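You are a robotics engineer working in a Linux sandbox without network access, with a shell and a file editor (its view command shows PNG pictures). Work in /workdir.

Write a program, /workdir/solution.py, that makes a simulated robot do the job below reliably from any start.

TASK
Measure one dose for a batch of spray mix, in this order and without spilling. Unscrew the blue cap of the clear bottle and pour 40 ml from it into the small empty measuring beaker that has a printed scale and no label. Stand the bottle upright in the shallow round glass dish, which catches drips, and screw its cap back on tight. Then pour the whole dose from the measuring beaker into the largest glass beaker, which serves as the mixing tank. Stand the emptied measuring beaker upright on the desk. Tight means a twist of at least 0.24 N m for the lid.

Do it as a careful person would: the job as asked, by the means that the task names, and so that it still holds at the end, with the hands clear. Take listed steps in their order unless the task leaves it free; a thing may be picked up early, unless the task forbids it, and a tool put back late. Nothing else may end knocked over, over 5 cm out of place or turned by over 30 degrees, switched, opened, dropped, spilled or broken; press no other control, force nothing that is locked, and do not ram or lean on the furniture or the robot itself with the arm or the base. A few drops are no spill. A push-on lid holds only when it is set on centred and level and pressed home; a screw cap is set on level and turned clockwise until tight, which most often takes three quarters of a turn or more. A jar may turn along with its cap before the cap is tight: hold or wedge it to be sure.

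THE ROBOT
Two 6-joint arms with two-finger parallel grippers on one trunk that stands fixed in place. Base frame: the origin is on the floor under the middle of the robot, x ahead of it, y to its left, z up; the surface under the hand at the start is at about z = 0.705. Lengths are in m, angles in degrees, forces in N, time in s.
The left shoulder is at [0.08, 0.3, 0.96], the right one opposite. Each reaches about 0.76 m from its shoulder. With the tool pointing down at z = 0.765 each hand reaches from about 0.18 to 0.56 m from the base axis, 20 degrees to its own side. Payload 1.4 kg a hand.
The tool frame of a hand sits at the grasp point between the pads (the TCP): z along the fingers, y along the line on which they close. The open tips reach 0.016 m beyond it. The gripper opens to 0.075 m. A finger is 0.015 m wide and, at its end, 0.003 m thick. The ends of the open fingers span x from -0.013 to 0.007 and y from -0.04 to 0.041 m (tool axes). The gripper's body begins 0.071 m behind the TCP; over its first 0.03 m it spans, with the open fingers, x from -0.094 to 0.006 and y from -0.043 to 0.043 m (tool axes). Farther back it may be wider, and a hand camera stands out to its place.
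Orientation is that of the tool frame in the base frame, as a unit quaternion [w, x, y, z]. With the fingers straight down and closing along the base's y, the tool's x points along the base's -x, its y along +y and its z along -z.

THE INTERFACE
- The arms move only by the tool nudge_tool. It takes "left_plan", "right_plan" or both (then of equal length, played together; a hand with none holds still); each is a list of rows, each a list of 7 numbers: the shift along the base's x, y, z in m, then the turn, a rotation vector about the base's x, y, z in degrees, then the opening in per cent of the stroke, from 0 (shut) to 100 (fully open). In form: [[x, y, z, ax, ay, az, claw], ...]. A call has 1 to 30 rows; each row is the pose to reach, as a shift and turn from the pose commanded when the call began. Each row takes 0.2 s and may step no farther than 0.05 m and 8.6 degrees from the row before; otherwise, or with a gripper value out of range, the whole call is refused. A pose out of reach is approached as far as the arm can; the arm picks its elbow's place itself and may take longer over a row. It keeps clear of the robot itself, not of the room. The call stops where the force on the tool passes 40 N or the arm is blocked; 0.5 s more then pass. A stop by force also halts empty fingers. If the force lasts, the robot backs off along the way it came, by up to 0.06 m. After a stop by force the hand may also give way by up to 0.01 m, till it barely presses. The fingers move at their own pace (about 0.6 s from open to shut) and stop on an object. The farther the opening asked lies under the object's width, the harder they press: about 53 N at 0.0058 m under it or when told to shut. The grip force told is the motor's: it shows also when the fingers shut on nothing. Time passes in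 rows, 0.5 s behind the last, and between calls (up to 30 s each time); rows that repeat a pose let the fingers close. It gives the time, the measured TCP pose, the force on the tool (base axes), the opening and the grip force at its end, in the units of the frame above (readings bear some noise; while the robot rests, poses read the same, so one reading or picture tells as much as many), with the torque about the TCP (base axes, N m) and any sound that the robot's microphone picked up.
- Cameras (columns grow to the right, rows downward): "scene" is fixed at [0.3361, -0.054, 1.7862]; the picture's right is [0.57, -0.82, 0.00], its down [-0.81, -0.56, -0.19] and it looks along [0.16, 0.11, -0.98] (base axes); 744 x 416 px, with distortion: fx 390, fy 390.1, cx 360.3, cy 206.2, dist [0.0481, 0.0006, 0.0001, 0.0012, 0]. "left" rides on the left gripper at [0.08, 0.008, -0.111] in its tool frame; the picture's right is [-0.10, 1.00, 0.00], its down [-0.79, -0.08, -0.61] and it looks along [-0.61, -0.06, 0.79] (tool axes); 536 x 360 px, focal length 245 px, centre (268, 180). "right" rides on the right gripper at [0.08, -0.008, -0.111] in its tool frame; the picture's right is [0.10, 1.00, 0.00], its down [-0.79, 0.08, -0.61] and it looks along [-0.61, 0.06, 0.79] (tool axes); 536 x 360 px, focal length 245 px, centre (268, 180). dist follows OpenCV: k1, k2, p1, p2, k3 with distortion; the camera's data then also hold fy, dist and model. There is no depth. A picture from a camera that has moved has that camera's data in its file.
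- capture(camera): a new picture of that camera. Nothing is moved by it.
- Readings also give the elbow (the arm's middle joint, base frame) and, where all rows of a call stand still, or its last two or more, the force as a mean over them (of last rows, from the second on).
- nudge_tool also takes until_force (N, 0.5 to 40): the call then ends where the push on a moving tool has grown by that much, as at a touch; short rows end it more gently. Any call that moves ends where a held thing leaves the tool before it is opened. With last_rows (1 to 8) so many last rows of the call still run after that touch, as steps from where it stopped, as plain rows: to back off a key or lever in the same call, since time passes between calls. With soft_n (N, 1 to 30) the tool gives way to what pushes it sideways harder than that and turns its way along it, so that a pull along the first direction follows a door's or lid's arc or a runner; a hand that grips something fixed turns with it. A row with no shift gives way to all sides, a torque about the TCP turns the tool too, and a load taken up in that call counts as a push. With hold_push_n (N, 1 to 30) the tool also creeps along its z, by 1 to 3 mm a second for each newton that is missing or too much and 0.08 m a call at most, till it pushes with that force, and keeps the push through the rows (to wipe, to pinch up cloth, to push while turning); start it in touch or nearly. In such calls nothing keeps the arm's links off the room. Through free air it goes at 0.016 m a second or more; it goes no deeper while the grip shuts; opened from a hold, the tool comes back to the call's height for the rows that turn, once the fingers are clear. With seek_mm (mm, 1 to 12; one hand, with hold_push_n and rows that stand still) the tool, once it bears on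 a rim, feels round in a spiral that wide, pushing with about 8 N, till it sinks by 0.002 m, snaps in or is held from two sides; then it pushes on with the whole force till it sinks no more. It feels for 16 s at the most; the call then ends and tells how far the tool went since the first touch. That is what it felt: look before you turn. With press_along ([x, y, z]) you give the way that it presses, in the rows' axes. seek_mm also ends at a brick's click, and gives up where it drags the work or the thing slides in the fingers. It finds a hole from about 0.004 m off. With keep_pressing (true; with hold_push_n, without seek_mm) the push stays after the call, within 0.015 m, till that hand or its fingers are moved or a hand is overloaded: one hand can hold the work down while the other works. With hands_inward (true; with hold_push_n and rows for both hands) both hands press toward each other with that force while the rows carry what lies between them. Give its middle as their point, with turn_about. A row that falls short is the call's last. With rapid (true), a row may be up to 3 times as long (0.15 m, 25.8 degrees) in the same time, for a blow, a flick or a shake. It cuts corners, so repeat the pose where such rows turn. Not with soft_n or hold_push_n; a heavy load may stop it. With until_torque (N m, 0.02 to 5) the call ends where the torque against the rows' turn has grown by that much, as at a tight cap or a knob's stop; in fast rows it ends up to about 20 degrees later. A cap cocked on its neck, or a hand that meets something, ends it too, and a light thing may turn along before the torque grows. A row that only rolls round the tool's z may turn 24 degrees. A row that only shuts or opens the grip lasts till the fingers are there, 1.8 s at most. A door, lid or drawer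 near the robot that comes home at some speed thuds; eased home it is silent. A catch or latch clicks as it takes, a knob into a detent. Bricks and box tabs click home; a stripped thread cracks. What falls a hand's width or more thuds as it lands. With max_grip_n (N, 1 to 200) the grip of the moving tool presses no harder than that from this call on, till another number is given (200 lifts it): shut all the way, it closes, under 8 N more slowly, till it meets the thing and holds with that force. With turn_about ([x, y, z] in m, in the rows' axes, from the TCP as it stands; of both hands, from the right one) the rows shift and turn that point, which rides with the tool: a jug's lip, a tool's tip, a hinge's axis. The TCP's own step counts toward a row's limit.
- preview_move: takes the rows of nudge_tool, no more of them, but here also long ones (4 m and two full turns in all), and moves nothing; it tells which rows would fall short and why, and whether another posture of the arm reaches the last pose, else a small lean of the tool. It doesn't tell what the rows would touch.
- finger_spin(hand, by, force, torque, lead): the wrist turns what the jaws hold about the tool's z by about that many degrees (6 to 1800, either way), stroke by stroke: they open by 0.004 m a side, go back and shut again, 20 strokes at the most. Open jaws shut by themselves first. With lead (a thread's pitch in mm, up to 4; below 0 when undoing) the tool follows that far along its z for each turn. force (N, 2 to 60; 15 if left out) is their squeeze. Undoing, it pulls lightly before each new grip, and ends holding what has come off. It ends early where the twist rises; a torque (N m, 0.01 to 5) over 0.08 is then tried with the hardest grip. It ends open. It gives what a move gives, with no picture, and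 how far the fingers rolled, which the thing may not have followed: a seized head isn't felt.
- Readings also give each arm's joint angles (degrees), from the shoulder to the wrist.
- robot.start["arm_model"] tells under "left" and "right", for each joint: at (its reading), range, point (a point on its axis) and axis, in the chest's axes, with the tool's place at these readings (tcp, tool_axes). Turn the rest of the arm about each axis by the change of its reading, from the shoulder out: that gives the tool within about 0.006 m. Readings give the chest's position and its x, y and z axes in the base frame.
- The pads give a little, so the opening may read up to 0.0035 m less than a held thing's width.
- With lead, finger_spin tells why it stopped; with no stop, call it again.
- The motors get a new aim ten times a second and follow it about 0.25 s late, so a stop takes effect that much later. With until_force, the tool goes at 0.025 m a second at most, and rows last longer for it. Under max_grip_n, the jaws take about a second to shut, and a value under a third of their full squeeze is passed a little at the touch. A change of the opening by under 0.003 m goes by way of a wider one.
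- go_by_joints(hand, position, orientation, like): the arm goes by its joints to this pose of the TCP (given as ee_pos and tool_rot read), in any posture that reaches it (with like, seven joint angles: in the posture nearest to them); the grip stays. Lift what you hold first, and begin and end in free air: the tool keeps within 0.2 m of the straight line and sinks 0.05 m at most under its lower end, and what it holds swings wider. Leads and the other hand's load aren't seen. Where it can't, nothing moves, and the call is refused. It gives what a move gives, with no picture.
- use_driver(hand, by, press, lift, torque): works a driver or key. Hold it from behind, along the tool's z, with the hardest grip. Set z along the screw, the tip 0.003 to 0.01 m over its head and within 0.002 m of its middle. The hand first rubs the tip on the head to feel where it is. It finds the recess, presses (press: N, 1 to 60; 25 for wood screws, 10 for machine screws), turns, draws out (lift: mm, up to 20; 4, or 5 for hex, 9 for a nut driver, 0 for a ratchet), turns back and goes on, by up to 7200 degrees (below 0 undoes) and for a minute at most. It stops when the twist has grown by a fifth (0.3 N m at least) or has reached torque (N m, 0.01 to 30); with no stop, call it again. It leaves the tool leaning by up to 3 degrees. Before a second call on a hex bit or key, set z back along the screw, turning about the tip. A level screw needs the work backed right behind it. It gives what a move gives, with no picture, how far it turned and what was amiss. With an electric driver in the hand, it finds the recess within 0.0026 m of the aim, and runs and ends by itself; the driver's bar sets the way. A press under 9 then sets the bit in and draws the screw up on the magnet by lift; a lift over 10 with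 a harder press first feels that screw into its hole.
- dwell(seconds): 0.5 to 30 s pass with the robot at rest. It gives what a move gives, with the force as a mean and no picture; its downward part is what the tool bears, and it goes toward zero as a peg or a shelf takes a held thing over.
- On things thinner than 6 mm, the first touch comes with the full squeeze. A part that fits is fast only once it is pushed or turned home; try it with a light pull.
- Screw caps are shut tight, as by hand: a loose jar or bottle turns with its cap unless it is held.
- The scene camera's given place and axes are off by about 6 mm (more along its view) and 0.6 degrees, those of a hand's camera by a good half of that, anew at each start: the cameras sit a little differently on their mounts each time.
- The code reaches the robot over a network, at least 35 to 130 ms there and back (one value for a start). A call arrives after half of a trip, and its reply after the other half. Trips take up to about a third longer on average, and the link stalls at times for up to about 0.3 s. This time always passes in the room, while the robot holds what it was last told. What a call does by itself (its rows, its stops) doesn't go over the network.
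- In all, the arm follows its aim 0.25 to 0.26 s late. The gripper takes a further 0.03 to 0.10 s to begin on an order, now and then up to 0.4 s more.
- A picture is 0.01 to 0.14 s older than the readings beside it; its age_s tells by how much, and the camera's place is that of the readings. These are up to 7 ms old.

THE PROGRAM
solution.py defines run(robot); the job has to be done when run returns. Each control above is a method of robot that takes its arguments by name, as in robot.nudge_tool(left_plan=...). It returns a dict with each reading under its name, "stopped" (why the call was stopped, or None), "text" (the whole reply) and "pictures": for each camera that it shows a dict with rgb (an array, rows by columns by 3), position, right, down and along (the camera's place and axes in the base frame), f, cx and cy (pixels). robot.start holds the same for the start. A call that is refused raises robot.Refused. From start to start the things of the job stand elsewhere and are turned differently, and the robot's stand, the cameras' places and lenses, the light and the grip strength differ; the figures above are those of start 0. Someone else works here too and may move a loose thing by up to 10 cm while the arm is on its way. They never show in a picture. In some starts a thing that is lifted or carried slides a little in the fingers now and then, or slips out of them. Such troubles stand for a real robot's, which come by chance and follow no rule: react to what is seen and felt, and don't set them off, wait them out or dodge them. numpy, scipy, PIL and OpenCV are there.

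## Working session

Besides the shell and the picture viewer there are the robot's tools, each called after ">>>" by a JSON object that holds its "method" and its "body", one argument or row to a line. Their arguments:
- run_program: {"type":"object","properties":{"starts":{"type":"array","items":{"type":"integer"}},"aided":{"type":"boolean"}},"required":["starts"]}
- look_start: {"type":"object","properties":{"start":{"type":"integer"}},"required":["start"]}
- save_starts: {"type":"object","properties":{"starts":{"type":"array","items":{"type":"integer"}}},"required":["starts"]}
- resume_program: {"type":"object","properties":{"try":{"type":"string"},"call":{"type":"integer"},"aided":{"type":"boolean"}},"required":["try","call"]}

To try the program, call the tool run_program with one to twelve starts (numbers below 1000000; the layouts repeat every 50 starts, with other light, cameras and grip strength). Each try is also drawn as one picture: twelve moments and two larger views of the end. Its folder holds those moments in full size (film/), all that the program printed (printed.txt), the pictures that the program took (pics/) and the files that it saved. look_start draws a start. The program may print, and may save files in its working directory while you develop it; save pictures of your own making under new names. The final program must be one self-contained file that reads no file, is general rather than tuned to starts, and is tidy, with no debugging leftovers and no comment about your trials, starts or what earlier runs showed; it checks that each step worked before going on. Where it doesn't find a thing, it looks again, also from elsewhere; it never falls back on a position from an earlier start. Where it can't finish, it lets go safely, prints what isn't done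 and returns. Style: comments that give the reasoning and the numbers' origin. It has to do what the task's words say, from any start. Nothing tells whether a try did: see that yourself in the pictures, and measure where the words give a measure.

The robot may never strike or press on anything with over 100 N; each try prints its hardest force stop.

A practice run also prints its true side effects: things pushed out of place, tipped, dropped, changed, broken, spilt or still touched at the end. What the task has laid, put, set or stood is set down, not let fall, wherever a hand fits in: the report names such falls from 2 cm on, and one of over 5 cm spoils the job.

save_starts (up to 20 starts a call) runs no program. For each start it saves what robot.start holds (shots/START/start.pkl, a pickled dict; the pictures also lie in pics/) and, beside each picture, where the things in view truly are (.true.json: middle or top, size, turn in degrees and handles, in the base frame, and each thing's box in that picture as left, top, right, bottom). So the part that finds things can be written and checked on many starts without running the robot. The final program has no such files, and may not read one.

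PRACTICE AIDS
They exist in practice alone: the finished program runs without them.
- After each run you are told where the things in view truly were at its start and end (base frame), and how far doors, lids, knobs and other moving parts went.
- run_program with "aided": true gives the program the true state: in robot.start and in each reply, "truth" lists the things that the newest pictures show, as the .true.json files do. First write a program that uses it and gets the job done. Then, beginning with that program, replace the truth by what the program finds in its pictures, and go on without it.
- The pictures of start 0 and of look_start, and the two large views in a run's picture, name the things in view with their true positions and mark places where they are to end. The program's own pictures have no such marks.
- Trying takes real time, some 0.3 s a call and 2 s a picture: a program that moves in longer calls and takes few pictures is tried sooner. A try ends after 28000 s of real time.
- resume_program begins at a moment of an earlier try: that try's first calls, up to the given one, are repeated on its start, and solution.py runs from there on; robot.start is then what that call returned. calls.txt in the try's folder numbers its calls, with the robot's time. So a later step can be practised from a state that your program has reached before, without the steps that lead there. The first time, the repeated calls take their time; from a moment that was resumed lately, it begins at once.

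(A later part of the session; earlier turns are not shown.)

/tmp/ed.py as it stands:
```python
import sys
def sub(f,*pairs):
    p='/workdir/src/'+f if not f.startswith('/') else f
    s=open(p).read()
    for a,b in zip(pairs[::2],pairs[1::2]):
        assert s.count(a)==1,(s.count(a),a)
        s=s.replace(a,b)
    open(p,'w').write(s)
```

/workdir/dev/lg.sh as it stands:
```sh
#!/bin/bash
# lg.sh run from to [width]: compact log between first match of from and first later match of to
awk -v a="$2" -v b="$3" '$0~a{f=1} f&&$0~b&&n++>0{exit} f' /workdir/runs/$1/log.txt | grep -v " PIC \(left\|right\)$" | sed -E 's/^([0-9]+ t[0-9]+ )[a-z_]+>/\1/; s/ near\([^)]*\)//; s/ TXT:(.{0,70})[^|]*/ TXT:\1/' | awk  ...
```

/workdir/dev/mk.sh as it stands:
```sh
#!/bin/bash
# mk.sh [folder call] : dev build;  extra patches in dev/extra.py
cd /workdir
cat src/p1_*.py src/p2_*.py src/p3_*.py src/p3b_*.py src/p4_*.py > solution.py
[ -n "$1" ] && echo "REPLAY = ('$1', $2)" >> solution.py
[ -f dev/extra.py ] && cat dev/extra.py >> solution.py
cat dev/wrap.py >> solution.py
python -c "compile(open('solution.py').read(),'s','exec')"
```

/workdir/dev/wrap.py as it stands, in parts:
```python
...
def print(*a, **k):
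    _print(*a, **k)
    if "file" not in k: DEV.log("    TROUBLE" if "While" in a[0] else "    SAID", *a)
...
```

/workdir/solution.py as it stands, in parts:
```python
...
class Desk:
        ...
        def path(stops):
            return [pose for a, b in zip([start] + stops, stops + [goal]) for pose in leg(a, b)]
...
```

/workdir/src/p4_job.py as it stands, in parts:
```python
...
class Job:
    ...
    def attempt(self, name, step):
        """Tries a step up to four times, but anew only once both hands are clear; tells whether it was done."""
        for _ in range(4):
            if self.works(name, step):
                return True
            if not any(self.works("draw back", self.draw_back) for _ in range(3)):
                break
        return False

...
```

```bash
cd /workdir; dev/lg.sh 022_start116 '^104 ' 'meter' 240 | sed -E 's/ F\([^)]*\) M\([^)]*\)//' | head -50
```

```text
104 t103 travel R7 d(139,21,6) r(2,-0,-28) c0 ->(545,-28,842) o29.5  |B(552,-34,772) t1 y106 {TROUBLE While trying to pour 40 ml into the measuring beaker: the bottle slipped out of the right hand}
105 t108 open R1 d(0,0,0) r(0,0,0) c100 ->(547,-30,838) o74.7 
106 t110 withdraw>settle R5 d(-3,-40,25) r(0,0,0) c100 ->(545,-69,849) o74.7 
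107 t110 withdraw>settle R2 d(-0,-1,14) r(1,-1,1) c100 ->(544,-69,864) o74.7 
108 t111 withdraw>settle R1 d(0,-0,28) r(-0,0,0) c100 ->(542,-69,888) o74.7 
109 t115 look_again>clear_view>travel R14 d(-352,-331,42) r(-55,-26,52) c100 ->(194,-401,941) o74.7 
110 t118 look_again>clear_view>travel L15 d(-358,296,90) r(6,28,93) c0 ->(193,401,927) o32.5  |L(190,397,921) t43 y150
111 t118 look_again>scene PIC scene
112 t122 take_bottle>approach>travel R14 d(362,370,-37) r(50,29,-49) c100 ->(553,-33,908) o74.7 
113 t123 take_bottle>approach>wait R3 d(0,0,0) r(0,0,0) c100 ->(554,-32,908) o74.7  {fit_ring -> (545.9,-32.1,831.2) ax(0,1,57)} {bottle_axis (0,-2)}
115 t125 take_bottle>grip_bottle>settle R5 d(-7,0,-58) r(3,1,-0) c100 ->(549,-31,854) o74.7 
116 t126 take_bottle>grip_bottle>settle R1 d(-3,-1,-5) r(-0,1,0) c100 ->(547,-32,850) o74.7  {fit_ring -> (546.8,-34.0,828.3) ax(-0,3,57)}
118 t128 take_bottle>grip_bottle>settle R4 d(-0,1,-33) r(-0,0,0) c100 ->(544,-31,814) o74.7 
119 t128 take_bottle>grip_bottle>settle R1 d(2,0,3) r(-0,-1,0) c100 ->(548,-31,816) o74.7  {fit_ring -> (546.8,-33.6,827.7) ax(-0,4,57)}
121 t130 take_bottle>grip_bottle>settle R4 d(-1,1,-39) r(-0,-0,-0) c100 ->(546,-31,778) o74.7  {fit_ring -> (546.4,-32.1,826.8) ax(-0,2,57)}
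123 t131 take_bottle>grip_bottle>shut_on R1 d(0,0,0) r(0,0,0) c0 ->(546,-30,778) o63.1  {fit_ring -> (546.5,-31.9,827.1) ax(0,2,57)}
125 t134 approach>travel L11 d(282,-236,-118) r(8,-24,-35) c0 ->(471,164,810) o32.5 
126 t136 approach>wait L3 d(0,0,0) r(0,0,0) c0 ->(471,164,810) o32.5 
127 t136 approach PIC left |L(468,166,806) t19 y121 {find beaker r0.03 -> 0.57 (495.6,30.5,714.4) axis(-0,2)} {__init__ q0.94}
128 t138 lift>settle R4 d(0,0,35) r(0,0,0) c0 ->(539,-33,784) o63.1  |B(544,-37,776) t4 y106
129 t139 lift>settle R2 d(7,3,29) r(2,-3,0) c0 ->(548,-31,811) o63.8  |B(554,-36,785) t0 y106
130 t140 travel R1 d(-8,-4,1) r(1,0,-4) c0 ->(542,-33,820) o52.1  |B(548,-39,772) t0 y101 {TROUBLE While trying to pour 40 ml into the measuring beaker: the bottle slipped out of the right hand}
131 t141 open R1 d(0,0,0) r(0,0,0) c100 ->(543,-33,822) o74.8 
132 t143 withdraw>settle R5 d(-2,-40,25) r(0,0,0) c100 ->(543,-70,856) o74.8 
133 t144 withdraw>settle R1 d(-2,-3,-9) r(-1,1,-0) c100 ->(540,-74,853) o74.8 
134 t145 withdraw>settle R2 d(1,0,39) r(-0,0,-0) c100 ->(538,-74,887) o74.8 
135 t148 look_again>clear_view>travel R13 d(-348,-326,43) r(-54,-27,52) c100 ->(195,-399,936) o74.8 
136 t151 look_again>clear_view>travel L11 d(-282,237,120) r(-7,24,35) c0 ->(193,402,926) o32.0  |L(190,397,921) t41 y153
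137 t151 look_again>scene PIC scene
138 t154 take_bottle>approach>travel R14 d(355,363,-31) r(51,29,-48) c100 ->(549,-38,908) o74.8 
139 t155 take_bottle>approach>wait R3 d(0,0,0) r(0,0,0) c100 ->(549,-37,908) o74.8  {fit_ring -> (542.2,-40.4,831.2) ax(-1,3,57)} {bottle_axis (0,0)}
141 t158 take_bottle>grip_bottle>settle R5 d(-7,-0,-59) r(0,1,-0) c100 ->(543,-36,854) o74.8 
142 t158 take_bottle>grip_bottle>settle R1 d(-1,-1,-4) r(-0,0,-0) c100 ->(542,-37,850) o74.8  {fit_ring -> (542.3,-38.4,828.4) ax(-0,3,57)}
144 t160 take_bottle>grip_bottle>settle R4 d(-0,2,-33) r(-0,-0,-0) c100 ->(540,-38,814) o74.8 
145 t161 take_bottle>grip_bottle>settle R1 d(2,2,3) r(0,-1,-0) c100 ->(542,-36,815) o74.8  {fit_ring -> (542.2,-36.9,827.7) ax(-0,2,57)}
147 t162 take_bottle>grip_bottle>settle R4 d(-0,2,-38) r(-0,-0,0) c100 ->(542,-33,780) o74.8 
148 t163 take_bottle>grip_bottle>settle R1 d(1,-1,-3) r(-0,0,0) c100 ->(543,-32,777) o74.8  {fit_ring -> (541.7,-36.5,826.7) ax(-0,2,57)}
150 t164 take_bottle>grip_bottle>shut_on R1 d(0,0,0) r(0,0,0) c0 ->(544,-32,778) o64.4  |B(550,-39,772) t0 y101 {fit_ring -> (544.3,-36.3,826.9) ax(-0,2,57)}
152 t168 approach>travel L11 d(279,-238,-117) r(7,-24,-35) c0 ->(468,164,812) o31.8  |L(465,165,808) t17 y126
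153 t169 approach>wait L3 d(0,0,0) r(0,0,0) c0 ->(469,163,812) o31.8  {find beaker r0.03 -> 0.56 (495.2,31.0,714.8) axis(-0,1)} {__init__ q0.95}
155 t171 lift>settle R4 d(0,0,35) r(0,0,0) c0 ->(536,-36,782) o64.4  |B(541,-42,774) t4 y101
156 t173 lift>settle R4 d(8,3,31) r(2,-3,0) c0 ->(544,-34,806) o64.4  |B(550,-41,797) t2 y101
157 t173 travel R1 d(-4,1,7) r(2,-1,-4) c0 ->(544,-32,818) o64.4  |B(549,-39,808) t1 y96 {fit_ring -> (542.5,-36.1,867.2) ax(-1,2,57)}
159 t175 meter>aim>tip_to R7 d(0,-4,-1) r(-29,-19,0) c0 ->(539,-38,819) o64.4  |B(542,-47,811) t34 y97 {tip_to 35.0 read 33.59}
```

```bash
cd /workdir; cat > /tmp/e4.py <<'E'
import sys; sys.path.insert(0,'/tmp')
from ed import sub
sub('p4_job.py','''"""Tries a step up to four times, but anew only once both hands are clear; tells whether it was done."""
        for _ in range(4):''','''"""Tries a step up to five times, but anew only once both hands are clear; tells whether it was done."""
        for _ in range(5):''')
E
python /tmp/e4.py; dev/mk.sh; grep -c REPLAY solution.py; grep -n "^REPLAY" solution.py
```

```text
2
2052:REPLAY = globals().get("REPLAY")
```

>>> {"method": "run_program", "body": {
  "starts": [20,21,22,23,24,25,26,27,28,29,30,31],
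  "aided": false
}}

```text
start 20: the program ran to its end; ended at 378 s after 324 calls; force stops 0; side effects: none; picture: runs/023_start20/film.png
truly, at the start (base frame, m): working methanol bottle middle [0.406, -0.3, 0.771], turned 136.0 degrees; one hundred millilitre beaker middle [0.5, 0.03, 0.741], turned -90.0 degrees; petri dish middle [0.475, -0.179, 0.712], turned 144.0 degrees; large beaker middle [0.48, 0.339, 0.768], turned -2.0 degrees; preparation desk middle [0.75, 0.375, 0.354], turned -90.0 degrees; lid middle [0.406, -0.3, 0.833], turned 136.0 degrees; red-capped sample vial middle [0.67, 0.22, 0.725], turned -110.0 degrees; green-capped standard vial middle [0.67, 0.18, 0.725], turned -101.0 degrees; white bench wipe middle [0.694, 0.368, 0.708], its own corners [[0.62, 0.436, 0.708], [0.626, 0.299, 0.71], [0.764, 0.3, 0.708], [0.757, 0.438, 0.71]], 100% lying open; white-capped blank vial middle [0.67, 0.14, 0.725], turned -74.0 degrees; sample vial middle [0.71, 0.22, 0.725], turned -72.0 degrees; sample vial middle [0.71, 0.2, 0.725], turned -85.0 degrees; vial rack of the day middle [0.69, 0.15, 0.714], turned -90.0 degrees; sample vial middle [0.71, 0.18, 0.725], turned -98.0 degrees; blank data disc middle [0.71, -0.2, 0.706], turned -107.0 degrees; sample vial middle [0.71, 0.14, 0.725], turned -107.0 degrees
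truly, at the end (base frame, m): working methanol bottle middle [0.49, -0.163, 0.775], turned 157.0 degrees; one hundred millilitre beaker middle [0.505, 0.028, 0.741], turned -90.0 degrees; petri dish middle [0.485, -0.16, 0.712], turned 145.0 degrees; large beaker middle [0.48, 0.339, 0.768], turned -2.0 degrees; preparation desk middle [0.75, 0.375, 0.354], turned -90.0 degrees; lid middle [0.49, -0.163, 0.837], turned 177.0 degrees
truly, parts that move: sniffer switch turns from -7 (shut) to 7 (open) degrees: -7 at the start, -7 to -7 on the way, -7 at the end; timer min key slides from 0 (shut) to 2 (open) mm: -0 at the start, -0 to -0 on the way, -0 at the end; timer start key slides from 0 (shut) to 2 (open) mm: -0 at the start, -0 to -0 on the way, -0 at the end; timer clear key slides from 0 (shut) to 2 (open) mm: -0 at the start, -0 to -0 on the way, -0 at the end
The measuring beaker holds 40.9 ml.
The job is done.

start 21: the program ran to its end; ended at 423 s after 339 calls; force stops 0; side effects: none; picture: runs/023_start21/film.png
truly, at the start (base frame, m): working methanol bottle middle [0.363, -0.208, 0.771], turned -166.0 degrees; one hundred millilitre beaker middle [0.45, -0.02, 0.741], turned -90.0 degrees; petri dish middle [0.507, -0.175, 0.712], turned 94.0 degrees; large beaker middle [0.392, 0.152, 0.768], turned 134.0 degrees; preparation desk middle [0.7, 0.325, 0.354], turned -90.0 degrees; lid middle [0.363, -0.208, 0.833], turned -166.0 degrees; white bench wipe middle [0.644, 0.318, 0.708], its own corners [[0.57, 0.386, 0.708], [0.576, 0.249, 0.71], [0.714, 0.25, 0.708], [0.707, 0.388, 0.71]], 100% lying open; red-capped sample vial middle [0.62, 0.17, 0.725], turned -110.0 degrees; blank data disc middle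 [0.66, -0.25, 0.706], turned -107.0 degrees; green-capped standard vial middle [0.62, 0.13, 0.725], turned -101.0 degrees; sample vial middle [0.66, 0.17, 0.725], turned -72.0 degrees; sample vial middle [0.66, 0.15, 0.725], turned -85.0 degrees; white-capped blank vial middle [0.62, 0.09, 0.725], turned -74.0 degrees; solvent beaker middle [0.63, 0.52, 0.741], turned -90.0 degrees; sample vial middle [0.66, 0.13, 0.725], turned -98.0 degrees; vial rack of the day middle [0.64, 0.1, 0.714], turned -90.0 degrees
truly, at the end (base frame, m): working methanol bottle middle [0.5, -0.17, 0.775], turned -148.0 degrees; one hundred millilitre beaker middle [0.453, -0.022, 0.741], turned -87.0 degrees; petri dish middle [0.495, -0.169, 0.712], turned 96.0 degrees; large beaker middle [0.392, 0.152, 0.768], turned 134.0 degrees; preparation desk middle [0.7, 0.325, 0.354], turned -90.0 degrees; lid middle [0.5, -0.17, 0.837], turned -133.0 degrees
truly, parts that move: timer start key slides from 0 (shut) to 2 (open) mm: -0 at the start, -0 to -0 on the way, -0 at the end; timer clear key slides from 0 (shut) to 2 (open) mm: -0 at the start, -0 to -0 on the way, -0 at the end; timer min key slides from 0 (shut) to 2 (open) mm: -0 at the start, -0 to -0 on the way, -0 at the end
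While trying to pour 40 ml into the measuring beaker: the bottle slipped out of the right hand
The measuring beaker holds 39.1 ml.
The job is done.

start 22: the program ran to its end; ended at 360 s after 318 calls; force stops 0; side effects: none; picture: runs/023_start22/film.png
truly, at the start (base frame, m): working methanol bottle middle [0.41, -0.382, 0.771], turned -158.0 degrees; one hundred millilitre beaker middle [0.45, -0.07, 0.741], turned -90.0 degrees; petri dish middle [0.43, -0.217, 0.712], turned 130.0 degrees; large beaker middle [0.387, 0.083, 0.768], turned 103.0 degrees; preparation desk middle [0.7, 0.275, 0.354], turned -90.0 degrees; lid middle [0.41, -0.382, 0.833], turned -158.0 degrees; white bench wipe middle [0.644, 0.268, 0.708], its own corners [[0.57, 0.336, 0.708], [0.576, 0.199, 0.71], [0.714, 0.2, 0.708], [0.707, 0.338, 0.71]], 100% lying open; blank data disc middle [0.66, -0.3, 0.706], turned -107.0 degrees; solvent beaker middle [0.63, 0.47, 0.741], turned -90.0 degrees; red-capped sample vial middle [0.62, 0.12, 0.725], turned -110.0 degrees; extract beaker middle [0.66, -0.15, 0.735], turned -90.0 degrees; green-capped standard vial middle [0.62, 0.08, 0.725], turned -101.0 degrees; sample vial middle [0.66, 0.12, 0.725], turned -72.0 degrees; sample vial middle [0.66, 0.1, 0.725], turned -85.0 degrees; white-capped blank vial middle [0.62, 0.04, 0.725], turned -74.0 degrees; sample vial middle [0.66, 0.08, 0.725], turned -98.0 degrees
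truly, at the end (base frame, m): working methanol bottle middle [0.429, -0.207, 0.775], turned -135.0 degrees; one hundred millilitre beaker middle [0.454, -0.074, 0.741], turned -90.0 degrees; petri dish middle [0.423, -0.203, 0.712], turned 133.0 degrees; large beaker middle [0.387, 0.083, 0.768], turned 103.0 degrees; preparation desk middle [0.7, 0.275, 0.354], turned -90.0 degrees; lid middle [0.429, -0.207, 0.837], turned -115.0 degrees
truly, parts that move: sniffer switch turns from -7 (shut) to 7 (open) degrees: -7 at the start, -7 to -7 on the way, -7 at the end; timer clear key slides from 0 (shut) to 2 (open) mm: -0 at the start, -0 to -0 on the way, -0 at the end; timer start key slides from 0 (shut) to 2 (open) mm: -0 at the start, -0 to -0 on the way, -0 at the end; timer min key slides from 0 (shut) to 2 (open) mm: -0 at the start, -0 to -0 on the way, -0 at the end
The measuring beaker holds 38.6 ml.
The job is done.

start 23: the program ran to its end; ended at 344 s after 284 calls; force stops 0; side effects: none; picture: runs/023_start23/film.png
truly, at the start (base frame, m): working methanol bottle middle [0.533, -0.059, 0.771], turned -12.0 degrees; one hundred millilitre beaker middle [0.5, 0.03, 0.741], turned -90.0 degrees; petri dish middle [0.575, -0.223, 0.712], turned -96.0 degrees; large beaker middle [0.472, 0.271, 0.768], turned 5.0 degrees; preparation desk middle [0.75, 0.375, 0.354], turned -90.0 degrees; lid middle [0.533, -0.059, 0.833], turned -12.0 degrees; red-capped sample vial middle [0.67, 0.22, 0.725], turned -110.0 degrees; green-capped standard vial middle [0.67, 0.18, 0.725], turned -101.0 degrees; white bench wipe middle [0.694, 0.368, 0.708], its own corners [[0.62, 0.436, 0.708], [0.626, 0.299, 0.71], [0.764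, 0.3, 0.708], [0.757, 0.438, 0.71]], 100% lying open; white-capped blank vial middle [0.67, 0.14, 0.725], turned -74.0 degrees; sample vial middle [0.71, 0.22, 0.725], turned -72.0 degrees; sample vial middle [0.71, 0.2, 0.725], turned -85.0 degrees; sample vial middle [0.71, 0.18, 0.725], turned -98.0 degrees; vial rack of the day middle [0.69, 0.15, 0.714], turned -90.0 degrees; blank data disc middle [0.71, -0.2, 0.706], turned -107.0 degrees; sample vial middle [0.71, 0.14, 0.725], turned -107.0 degrees
truly, at the end (base frame, m): working methanol bottle middle [0.574, -0.213, 0.775], turned -33.0 degrees; one hundred millilitre beaker middle [0.504, 0.027, 0.741], turned -90.0 degrees; petri dish middle [0.568, -0.21, 0.712], turned -91.0 degrees; large beaker middle [0.472, 0.271, 0.768], turned 5.0 degrees; preparation desk middle [0.75, 0.375, 0.354], turned -90.0 degrees; lid middle [0.574, -0.213, 0.837], turned -6.0 degrees
truly, parts that move: timer min key slides from 0 (shut) to 2 (open) mm: -0 at the start, -0 to -0 on the way, -0 at the end; timer start key slides from 0 (shut) to 2 (open) mm: -0 at the start, -0 to -0 on the way, -0 at the end; timer clear key slides from 0 (shut) to 2 (open) mm: -0 at the start, -0 to -0 on the way, -0 at the end; sniffer switch turns from -7 (shut) to 7 (open) degrees: -7 at the start, -7 to -7 on the way, -7 at the end
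While trying to pour 40 ml into the measuring beaker: the right hand has no clear way
The measuring beaker holds 39.0 ml.
The job is done.

start 24: the program ran to its end; ended at 359 s after 301 calls; force stops 0; side effects: none; picture: runs/023_start24/film.png
truly, at the start (base frame, m): working methanol bottle middle [0.325, -0.192, 0.771], turned 86.0 degrees; one hundred millilitre beaker middle [0.4, 0.03, 0.741], turned -90.0 degrees; petri dish middle [0.422, -0.272, 0.712], turned 86.0 degrees; large beaker middle [0.439, 0.21, 0.768], turned -11.0 degrees; preparation desk middle [0.65, 0.375, 0.354], turned -90.0 degrees; lid middle [0.325, -0.192, 0.833], turned 86.0 degrees; red-capped sample vial middle [0.57, 0.22, 0.725], turned -110.0 degrees; green-capped standard vial middle [0.57, 0.18, 0.725], turned -101.0 degrees; white bench wipe middle [0.594, 0.368, 0.708], its own corners [[0.52, 0.436, 0.708], [0.526, 0.299, 0.71], [0.664, 0.3, 0.708], [0.657, 0.438, 0.71]], 100% lying open; sample vial middle [0.61, 0.22, 0.725], turned -72.0 degrees; sample vial middle [0.61, 0.2, 0.725], turned -85.0 degrees; white-capped blank vial middle [0.57, 0.14, 0.725], turned -74.0 degrees; sample vial middle [0.61, 0.18, 0.725], turned -98.0 degrees; blank data disc middle [0.61, -0.2, 0.706], turned -107.0 degrees; vial rack of the day middle [0.59, 0.15, 0.714], turned -90.0 degrees; sample vial middle [0.61, 0.14, 0.725], turned -107.0 degrees
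truly, at the end (base frame, m): working methanol bottle middle [0.424, -0.264, 0.775], turned 61.0 degrees; one hundred millilitre beaker middle [0.404, 0.026, 0.741], turned -90.0 degrees; petri dish middle [0.419, -0.259, 0.712], turned 86.0 degrees; large beaker middle [0.439, 0.21, 0.768], turned -11.0 degrees; preparation desk middle [0.65, 0.375, 0.354], turned -90.0 degrees; lid middle [0.424, -0.264, 0.837], turned 101.0 degrees; white chromatograph oven door middle [0.307, -0.803, 0.957], turned to 0.0 degrees (shut 0.0, open 100.0)
truly, parts that move: white chromatograph oven door turns from 0 (shut) to 100 (open) degrees: 0 at the start, 0 to 0 on the way, 0 at the end; sniffer switch turns from -7 (shut) to 7 (open) degrees: -7 at the start, -7 to -7 on the way, -7 at the end; timer clear key slides from 0 (shut) to 2 (open) mm: -0 at the start, -0 to -0 on the way, -0 at the end; timer start key slides from 0 (shut) to 2 (open) mm: -0 at the start, -0 to -0 on the way, -0 at the end; timer min key slides from 0 (shut) to 2 (open) mm: -0 at the start, -0 to -0 on the way, -0 at the end
The measuring beaker holds 38.9 ml.
The job is done.

start 25: the program ran to its end; ended at 431 s after 353 calls; force stops 0; side effects: none; picture: runs/023_start25/film.png
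truly, at the start (base frame, m): working methanol bottle middle [0.391, -0.342, 0.771], turned -76.0 degrees; one hundred millilitre beaker middle [0.45, -0.02, 0.741], turned -90.0 degrees; petri dish middle [0.526, -0.283, 0.712], turned 70.0 degrees; large beaker middle [0.383, 0.217, 0.768], turned 88.0 degrees; preparation desk middle [0.7, 0.325, 0.354], turned -90.0 degrees; lid middle [0.391, -0.342, 0.833], turned -76.0 degrees; red-capped sample vial middle [0.62, 0.17, 0.725], turned -110.0 degrees; white bench wipe middle [0.644, 0.318, 0.708], its own corners [[0.57, 0.386, 0.708], [0.576, 0.249, 0.71], [0.714, 0.25, 0.708], [0.707, 0.388, 0.71]], 100% lying open; green-capped standard vial middle [0.62, 0.13, 0.725], turned -101.0 degrees; blank data disc middle [0.66, -0.25, 0.706], turned -107.0 degrees; sample vial middle [0.66, 0.17, 0.725], turned -72.0 degrees; sample vial middle [0.66, 0.15, 0.725], turned -85.0 degrees; white-capped blank vial middle [0.62, 0.09, 0.725], turned -74.0 degrees; sample vial middle [0.66, 0.13, 0.725], turned -98.0 degrees; solvent beaker middle [0.63, 0.52, 0.741], turned -90.0 degrees; vial rack of the day middle [0.64, 0.1, 0.714], turned -90.0 degrees
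truly, at the end (base frame, m): working methanol bottle middle [0.53, -0.276, 0.775], turned -39.0 degrees; one hundred millilitre beaker middle [0.454, -0.024, 0.741], turned -90.0 degrees; petri dish middle [0.527, -0.27, 0.712], turned 78.0 degrees; large beaker middle [0.418, 0.17, 0.768], turned 84.0 degrees; preparation desk middle [0.7, 0.325, 0.354], turned -90.0 degrees; lid middle [0.53, -0.276, 0.837], turned -8.0 degrees
truly, parts that move: sniffer switch turns from -7 (shut) to 7 (open) degrees: -7 at the start, -7 to -7 on the way, -7 at the end; timer clear key slides from 0 (shut) to 2 (open) mm: -0 at the start, -0 to -0 on the way, -0 at the end; timer start key slides from 0 (shut) to 2 (open) mm: -0 at the start, -0 to -0 on the way, -0 at the end; timer min key slides from 0 (shut) to 2 (open) mm: -0 at the start, -0 to -0 on the way, -0 at the end
While trying to unscrew the cap: the bottle slipped out of the right hand
The measuring beaker holds 41.1 ml.
The job is done.

start 26: the program ran to its end; ended at 362 s after 324 calls; force stops 0; side effects: none; picture: runs/023_start26/film.png
truly, at the start (base frame, m): working methanol bottle middle [0.387, -0.177, 0.771], turned -50.0 degrees; one hundred millilitre beaker middle [0.5, -0.02, 0.741], turned -90.0 degrees; petri dish middle [0.575, -0.199, 0.712], turned 95.0 degrees; large beaker middle [0.47, 0.124, 0.768], turned 44.0 degrees; preparation desk middle [0.75, 0.325, 0.354], turned -90.0 degrees; lid middle [0.387, -0.177, 0.833], turned -50.0 degrees; red-capped sample vial middle [0.67, 0.17, 0.725], turned -110.0 degrees; white bench wipe middle [0.694, 0.318, 0.708], its own corners [[0.62, 0.386, 0.708], [0.626, 0.249, 0.71], [0.764, 0.25, 0.708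], [0.757, 0.388, 0.71]], 100% lying open; green-capped standard vial middle [0.67, 0.13, 0.725], turned -101.0 degrees; blank data disc middle [0.71, -0.25, 0.706], turned -107.0 degrees; sample vial middle [0.71, 0.17, 0.725], turned -72.0 degrees; white-capped blank vial middle [0.67, 0.09, 0.725], turned -74.0 degrees; sample vial middle [0.71, 0.15, 0.725], turned -85.0 degrees; sample vial middle [0.71, 0.13, 0.725], turned -98.0 degrees; solvent beaker middle [0.68, 0.52, 0.741], turned -90.0 degrees; vial rack of the day middle [0.69, 0.1, 0.714], turned -90.0 degrees
truly, at the end (base frame, m): working methanol bottle middle [0.581, -0.189, 0.775], turned -58.0 degrees; one hundred millilitre beaker middle [0.502, -0.017, 0.741], turned -89.0 degrees; petri dish middle [0.576, -0.184, 0.712], turned 102.0 degrees; large beaker middle [0.47, 0.124, 0.768], turned 44.0 degrees; preparation desk middle [0.75, 0.325, 0.354], turned -90.0 degrees
truly, parts that move: timer min key slides from 0 (shut) to 2 (open) mm: -0 at the start, -0 to -0 on the way, -0 at the end; timer start key slides from 0 (shut) to 2 (open) mm: -0 at the start, -0 to -0 on the way, -0 at the end; timer clear key slides from 0 (shut) to 2 (open) mm: -0 at the start, -0 to -0 on the way, -0 at the end; sniffer switch turns from -7 (shut) to 7 (open) degrees: -7 at the start, -7 to -7 on the way, -7 at the end
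The measuring beaker holds 40.0 ml.
The job is done.

start 27: the program ran to its end; ended at 382 s after 323 calls; force stops 0; side effects: none; picture: runs/023_start27/film.png
truly, at the start (base frame, m): working methanol bottle middle [0.288, -0.222, 0.771], turned 157.0 degrees; one hundred millilitre beaker middle [0.4, -0.02, 0.741], turned -90.0 degrees; petri dish middle [0.512, -0.099, 0.712], turned -83.0 degrees; large beaker middle [0.352, 0.087, 0.768], turned -27.0 degrees; preparation desk middle [0.65, 0.325, 0.354], turned -90.0 degrees; lid middle [0.288, -0.222, 0.833], turned 157.0 degrees; white bench wipe middle [0.594, 0.318, 0.708], its own corners [[0.52, 0.386, 0.708], [0.526, 0.249, 0.71], [0.664, 0.25, 0.708], [0.657, 0.388, 0.71]], 100% lying open; red-capped sample vial middle [0.57, 0.17, 0.725], turned -110.0 degrees; blank data disc middle [0.61, -0.25, 0.706], turned -107.0 degrees; green-capped standard vial middle [0.57, 0.13, 0.725], turned -101.0 degrees; sample vial middle [0.61, 0.17, 0.725], turned -72.0 degrees; sample vial middle [0.61, 0.15, 0.725], turned -85.0 degrees; white-capped blank vial middle [0.57, 0.09, 0.725], turned -74.0 degrees; sample vial middle [0.61, 0.13, 0.725], turned -98.0 degrees; solvent beaker middle [0.58, 0.52, 0.741], turned -90.0 degrees; vial rack of the day middle [0.59, 0.1, 0.714], turned -90.0 degrees
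truly, at the end (base frame, m): working methanol bottle middle [0.512, -0.093, 0.775], turned 157.0 degrees; one hundred millilitre beaker middle [0.401, -0.018, 0.741], turned -90.0 degrees; petri dish middle [0.505, -0.095, 0.712], turned -90.0 degrees; large beaker middle [0.352, 0.087, 0.768], turned -27.0 degrees; preparation desk middle [0.65, 0.325, 0.354], turned -90.0 degrees
truly, parts that move: label print key slides from 0 (shut) to 2 (open) mm: -0 at the start, -0 to -0 on the way, -0 at the end; label printer switch turns from -7 (shut) to 7 (open) degrees: -7 at the start, -7 to -7 on the way, -7 at the end; timer min key slides from 0 (shut) to 2 (open) mm: -0 at the start, -0 to -0 on the way, -0 at the end; timer start key slides from 0 (shut) to 2 (open) mm: -0 at the start, -0 to -0 on the way, -0 at the end; timer clear key slides from 0 (shut) to 2 (open) mm: -0 at the start, -0 to -0 on the way, -0 at the end
The measuring beaker holds 39.2 ml.
The job is done.

start 28: the program ran to its end; ended at 389 s after 312 calls; force stops 0; side effects: none; picture: runs/023_start28/film.png
truly, at the start (base frame, m): working methanol bottle middle [0.308, -0.196, 0.771], turned -23.0 degrees; one hundred millilitre beaker middle [0.4, -0.02, 0.741], turned -90.0 degrees; petri dish middle [0.403, -0.355, 0.712], turned 42.0 degrees; large beaker middle [0.345, 0.233, 0.768], turned 104.0 degrees; preparation desk middle [0.65, 0.325, 0.354], turned -90.0 degrees; lid middle [0.308, -0.196, 0.833], turned -23.0 degrees; white bench wipe middle [0.594, 0.318, 0.708], its own corners [[0.52, 0.386, 0.708], [0.526, 0.249, 0.71], [0.664, 0.25, 0.708], [0.657, 0.388, 0.71]], 100% lying open; red-capped sample vial middle [0.57, 0.17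, 0.725], turned -110.0 degrees; blank data disc middle [0.61, -0.25, 0.706], turned -107.0 degrees; green-capped standard vial middle [0.57, 0.13, 0.725], turned -101.0 degrees; sample vial middle [0.61, 0.17, 0.725], turned -72.0 degrees; sample vial middle [0.61, 0.15, 0.725], turned -85.0 degrees; white-capped blank vial middle [0.57, 0.09, 0.725], turned -74.0 degrees; sample vial middle [0.61, 0.13, 0.725], turned -98.0 degrees; solvent beaker middle [0.58, 0.52, 0.741], turned -90.0 degrees; vial rack of the day middle [0.59, 0.1, 0.714], turned -90.0 degrees
truly, at the end (base frame, m): working methanol bottle middle [0.413, -0.351, 0.775], turned -59.0 degrees; one hundred millilitre beaker middle [0.4, -0.022, 0.741], turned -90.0 degrees; petri dish middle [0.411, -0.346, 0.712], turned 40.0 degrees; large beaker middle [0.345, 0.233, 0.768], turned 104.0 degrees; preparation desk middle [0.65, 0.325, 0.354], turned -90.0 degrees; lid middle [0.413, -0.351, 0.837], turned -36.0 degrees
truly, parts that move: sniffer switch turns from -7 (shut) to 7 (open) degrees: -7 at the start, -7 to -7 on the way, -7 at the end; timer start key slides from 0 (shut) to 2 (open) mm: -0 at the start, -0 to -0 on the way, -0 at the end; timer clear key slides from 0 (shut) to 2 (open) mm: -0 at the start, -0 to -0 on the way, -0 at the end; timer min key slides from 0 (shut) to 2 (open) mm: -0 at the start, -0 to -0 on the way, -0 at the end
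The measuring beaker holds 38.8 ml.
The job is done.

start 29: the program ran to its end; ended at 383 s after 300 calls; force stops 0; side effects: none; picture: runs/023_start29/film.png
truly, at the start (base frame, m): working methanol bottle middle [0.341, -0.171, 0.771], turned -36.0 degrees; one hundred millilitre beaker middle [0.45, -0.02, 0.741], turned -90.0 degrees; petri dish middle [0.492, -0.117, 0.712], turned 105.0 degrees; large beaker middle [0.398, 0.215, 0.768], turned 15.0 degrees; preparation desk middle [0.7, 0.325, 0.354], turned -90.0 degrees; lid middle [0.341, -0.171, 0.833], turned -36.0 degrees; white bench wipe middle [0.644, 0.318, 0.708], its own corners [[0.57, 0.386, 0.708], [0.576, 0.249, 0.71], [0.714, 0.25, 0.708], [0.707, 0.388, 0.71]], 100% lying open; red-capped sample vial middle [0.62, 0.17, 0.725], turned -110.0 degrees; blank data disc middle [0.66, -0.25, 0.706], turned -107.0 degrees; green-capped standard vial middle [0.62, 0.13, 0.725], turned -101.0 degrees; sample vial middle [0.66, 0.17, 0.725], turned -72.0 degrees; sample vial middle [0.66, 0.15, 0.725], turned -85.0 degrees; white-capped blank vial middle [0.62, 0.09, 0.725], turned -74.0 degrees; solvent beaker middle [0.63, 0.52, 0.741], turned -90.0 degrees; sample vial middle [0.66, 0.13, 0.725], turned -98.0 degrees; vial rack of the day middle [0.64, 0.1, 0.714], turned -90.0 degrees
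truly, at the end (base frame, m): working methanol bottle middle [0.497, -0.115, 0.775], turned -45.0 degrees; one hundred millilitre beaker middle [0.456, -0.025, 0.741], turned -90.0 degrees; petri dish middle [0.49, -0.114, 0.712], turned 102.0 degrees; large beaker middle [0.398, 0.215, 0.768], turned 15.0 degrees; preparation desk middle [0.7, 0.325, 0.354], turned -90.0 degrees; lid middle [0.497, -0.115, 0.837], turned -24.0 degrees
truly, parts that move: timer min key slides from 0 (shut) to 2 (open) mm: -0 at the start, -0 to -0 on the way, -0 at the end
The measuring beaker holds 39.3 ml.
The job is done.

start 30: the program ran to its end; ended at 365 s after 307 calls; force stops 0; side effects: none; picture: runs/023_start30/film.png
truly, at the start (base frame, m): working methanol bottle middle [0.396, -0.219, 0.771], turned -32.0 degrees; one hundred millilitre beaker middle [0.45, -0.07, 0.741], turned -90.0 degrees; petri dish middle [0.528, -0.273, 0.712], turned -162.0 degrees; large beaker middle [0.5, 0.127, 0.768], turned -53.0 degrees; preparation desk middle [0.7, 0.275, 0.354], turned -90.0 degrees; lid middle [0.396, -0.219, 0.833], turned -32.0 degrees; white bench wipe middle [0.644, 0.268, 0.708], its own corners [[0.57, 0.336, 0.708], [0.576, 0.199, 0.71], [0.714, 0.2, 0.708], [0.707, 0.338, 0.71]], 100% lying open; blank data disc middle [0.66, -0.3, 0.706], turned -107.0 degrees; solvent beaker middle [0.63, 0.47, 0.741], turned -90.0 degrees; red-capped sample vial middle [0.62, 0.12, 0.725], turned -110.0 degrees; extract beaker middle [0.66, -0.15, 0.735], turned -90.0 degrees; green-capped standard vial middle [0.62, 0.08, 0.725], turned -101.0 degrees; sample vial middle [0.66, 0.12, 0.725], turned -72.0 degrees; sample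 vial middle [0.66, 0.1, 0.725], turned -85.0 degrees; white-capped blank vial middle [0.62, 0.04, 0.725], turned -74.0 degrees; sample vial middle [0.66, 0.08, 0.725], turned -98.0 degrees
truly, at the end (base frame, m): working methanol bottle middle [0.531, -0.259, 0.775], turned -42.0 degrees; one hundred millilitre beaker middle [0.454, -0.077, 0.741], turned -90.0 degrees; petri dish middle [0.525, -0.254, 0.712], turned -160.0 degrees; large beaker middle [0.5, 0.127, 0.768], turned -53.0 degrees; preparation desk middle [0.7, 0.275, 0.354], turned -90.0 degrees; lid middle [0.531, -0.259, 0.837], turned -38.0 degrees
truly, parts that move: timer min key slides from 0 (shut) to 2 (open) mm: -0 at the start, -0 to -0 on the way, -0 at the end; timer start key slides from 0 (shut) to 2 (open) mm: -0 at the start, -0 to -0 on the way, -0 at the end; timer clear key slides from 0 (shut) to 2 (open) mm: -0 at the start, -0 to -0 on the way, -0 at the end
The measuring beaker holds 39.3 ml.
The job is done.

start 31: the program ran to its end; ended at 355 s after 324 calls; force stops 0; side effects: none; picture: runs/023_start31/film.png
truly, at the start (base frame, m): working methanol bottle middle [0.366, -0.33, 0.771], turned -11.0 degrees; one hundred millilitre beaker middle [0.45, -0.02, 0.741], turned -90.0 degrees; petri dish middle [0.536, -0.224, 0.712], turned -90.0 degrees; large beaker middle [0.441, 0.075, 0.768], turned 94.0 degrees; preparation desk middle [0.7, 0.325, 0.354], turned -90.0 degrees; lid middle [0.366, -0.33, 0.833], turned -11.0 degrees; red-capped sample vial middle [0.62, 0.17, 0.725], turned -110.0 degrees; white bench wipe middle [0.644, 0.318, 0.708], its own corners [[0.57, 0.386, 0.708], [0.576, 0.249, 0.71], [0.714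, 0.25, 0.708], [0.707, 0.388, 0.71]], 100% lying open; blank data disc middle [0.66, -0.25, 0.706], turned -107.0 degrees; green-capped standard vial middle [0.62, 0.13, 0.725], turned -101.0 degrees; sample vial middle [0.66, 0.17, 0.725], turned -72.0 degrees; sample vial middle [0.66, 0.15, 0.725], turned -85.0 degrees; white-capped blank vial middle [0.62, 0.09, 0.725], turned -74.0 degrees; sample vial middle [0.66, 0.13, 0.725], turned -98.0 degrees; solvent beaker middle [0.63, 0.52, 0.741], turned -90.0 degrees; vial rack of the day middle [0.64, 0.1, 0.714], turned -90.0 degrees
truly, at the end (base frame, m): working methanol bottle middle [0.541, -0.212, 0.775], turned 2.0 degrees; one hundred millilitre beaker middle [0.45, -0.02, 0.741], turned -90.0 degrees; petri dish middle [0.534, -0.211, 0.712], turned -91.0 degrees; large beaker middle [0.441, 0.075, 0.768], turned 94.0 degrees; preparation desk middle [0.7, 0.325, 0.354], turned -90.0 degrees; lid middle [0.541, -0.212, 0.837], turned 11.0 degrees
truly, parts that move: sniffer switch turns from -7 (shut) to 7 (open) degrees: -7 at the start, -7 to -7 on the way, -7 at the end; timer clear key slides from 0 (shut) to 2 (open) mm: -0 at the start, -0 to -0 on the way, -0 at the end; timer start key slides from 0 (shut) to 2 (open) mm: -0 at the start, -0 to -0 on the way, -0 at the end; timer min key slides from 0 (shut) to 2 (open) mm: -0 at the start, -0 to -0 on the way, -0 at the end
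The measuring beaker holds 39.7 ml.
While trying to pour the dose into the tank: the left hand has no room at the beaker
While trying to pour the dose into the tank: the left hand has no room at the beaker
While trying to pour the dose into the tank: the left hand has no room at the beaker
While trying to pour the dose into the tank: the left hand has no room at the beaker
While trying to pour the dose into the tank: the left hand has no room at the beaker
Not done: pour the dose into the tank; stand the measuring beaker on the desk.
```

```bash
cd /workdir; grep -n "survey" runs/023_start31/log.txt | tail -1 | cut -c1-250; dev/lg.sh 023_start31 'empty_beaker' 'NEVER' 200 | head; python - <<'E'
import cv2
im=cv2.imread('/workdir/runs/023_start31/film.png');print(im.shape)
E
```

```text
5:    survey {'bottle': '(380,-323)', 'dish': '(553,-218)', 'tank': '(454,81)', 'beaker': '(463,-15)'} front 0.310 back 0.628 cams (78.3,5.7,-109.9) (83.4,-4.4,-111.5)

310 t345 take_beaker>approach>look_again>scene PIC scene {TROUBLE While trying to pour the dose into the tank: the left hand has no room at the beaker}
311 t346 open L1 d(0,0,0) r(0,0,0) c100 ->(192,398,939) F(0,1,-0) M(1,-1,4) o74.9 
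312 t347 open R1 d(0,0,0) r(0,0,0) c100 ->(195,-402,943) F(2,-0,0) M(2,-4,-3) o74.8 
313 t347 take_beaker>approach>look_again>scene PIC scene {TROUBLE While trying to pour the dose into the tank: the left hand has no room at the beaker}
314 t348 open L1 d(0,0,0) r(0,0,0) c100 ->(192,398,939) F(1,-0,0) M(3,-4,2) o74.9 
315 t349 open R1 d(0,0,0) r(0,0,0) c100 ->(195,-402,943) F(2,0,0) M(-1,-5,-3) o74.8 
316 t349 take_beaker>approach>look_again>scene PIC scene {TROUBLE While trying to pour the dose into the tank: the left hand has no room at the beaker}
317 t350 open L1 d(0,0,0) r(0,0,0) c100 ->(192,398,939) F(1,1,-0) M(2,-3,3) o74.9 
318 t351 open R1 d(0,0,0) r(0,0,0) c100 ->(195,-402,943) F(2,-0,0) M(3,-1,-2) o74.8 
(1000, 1280, 3)
```

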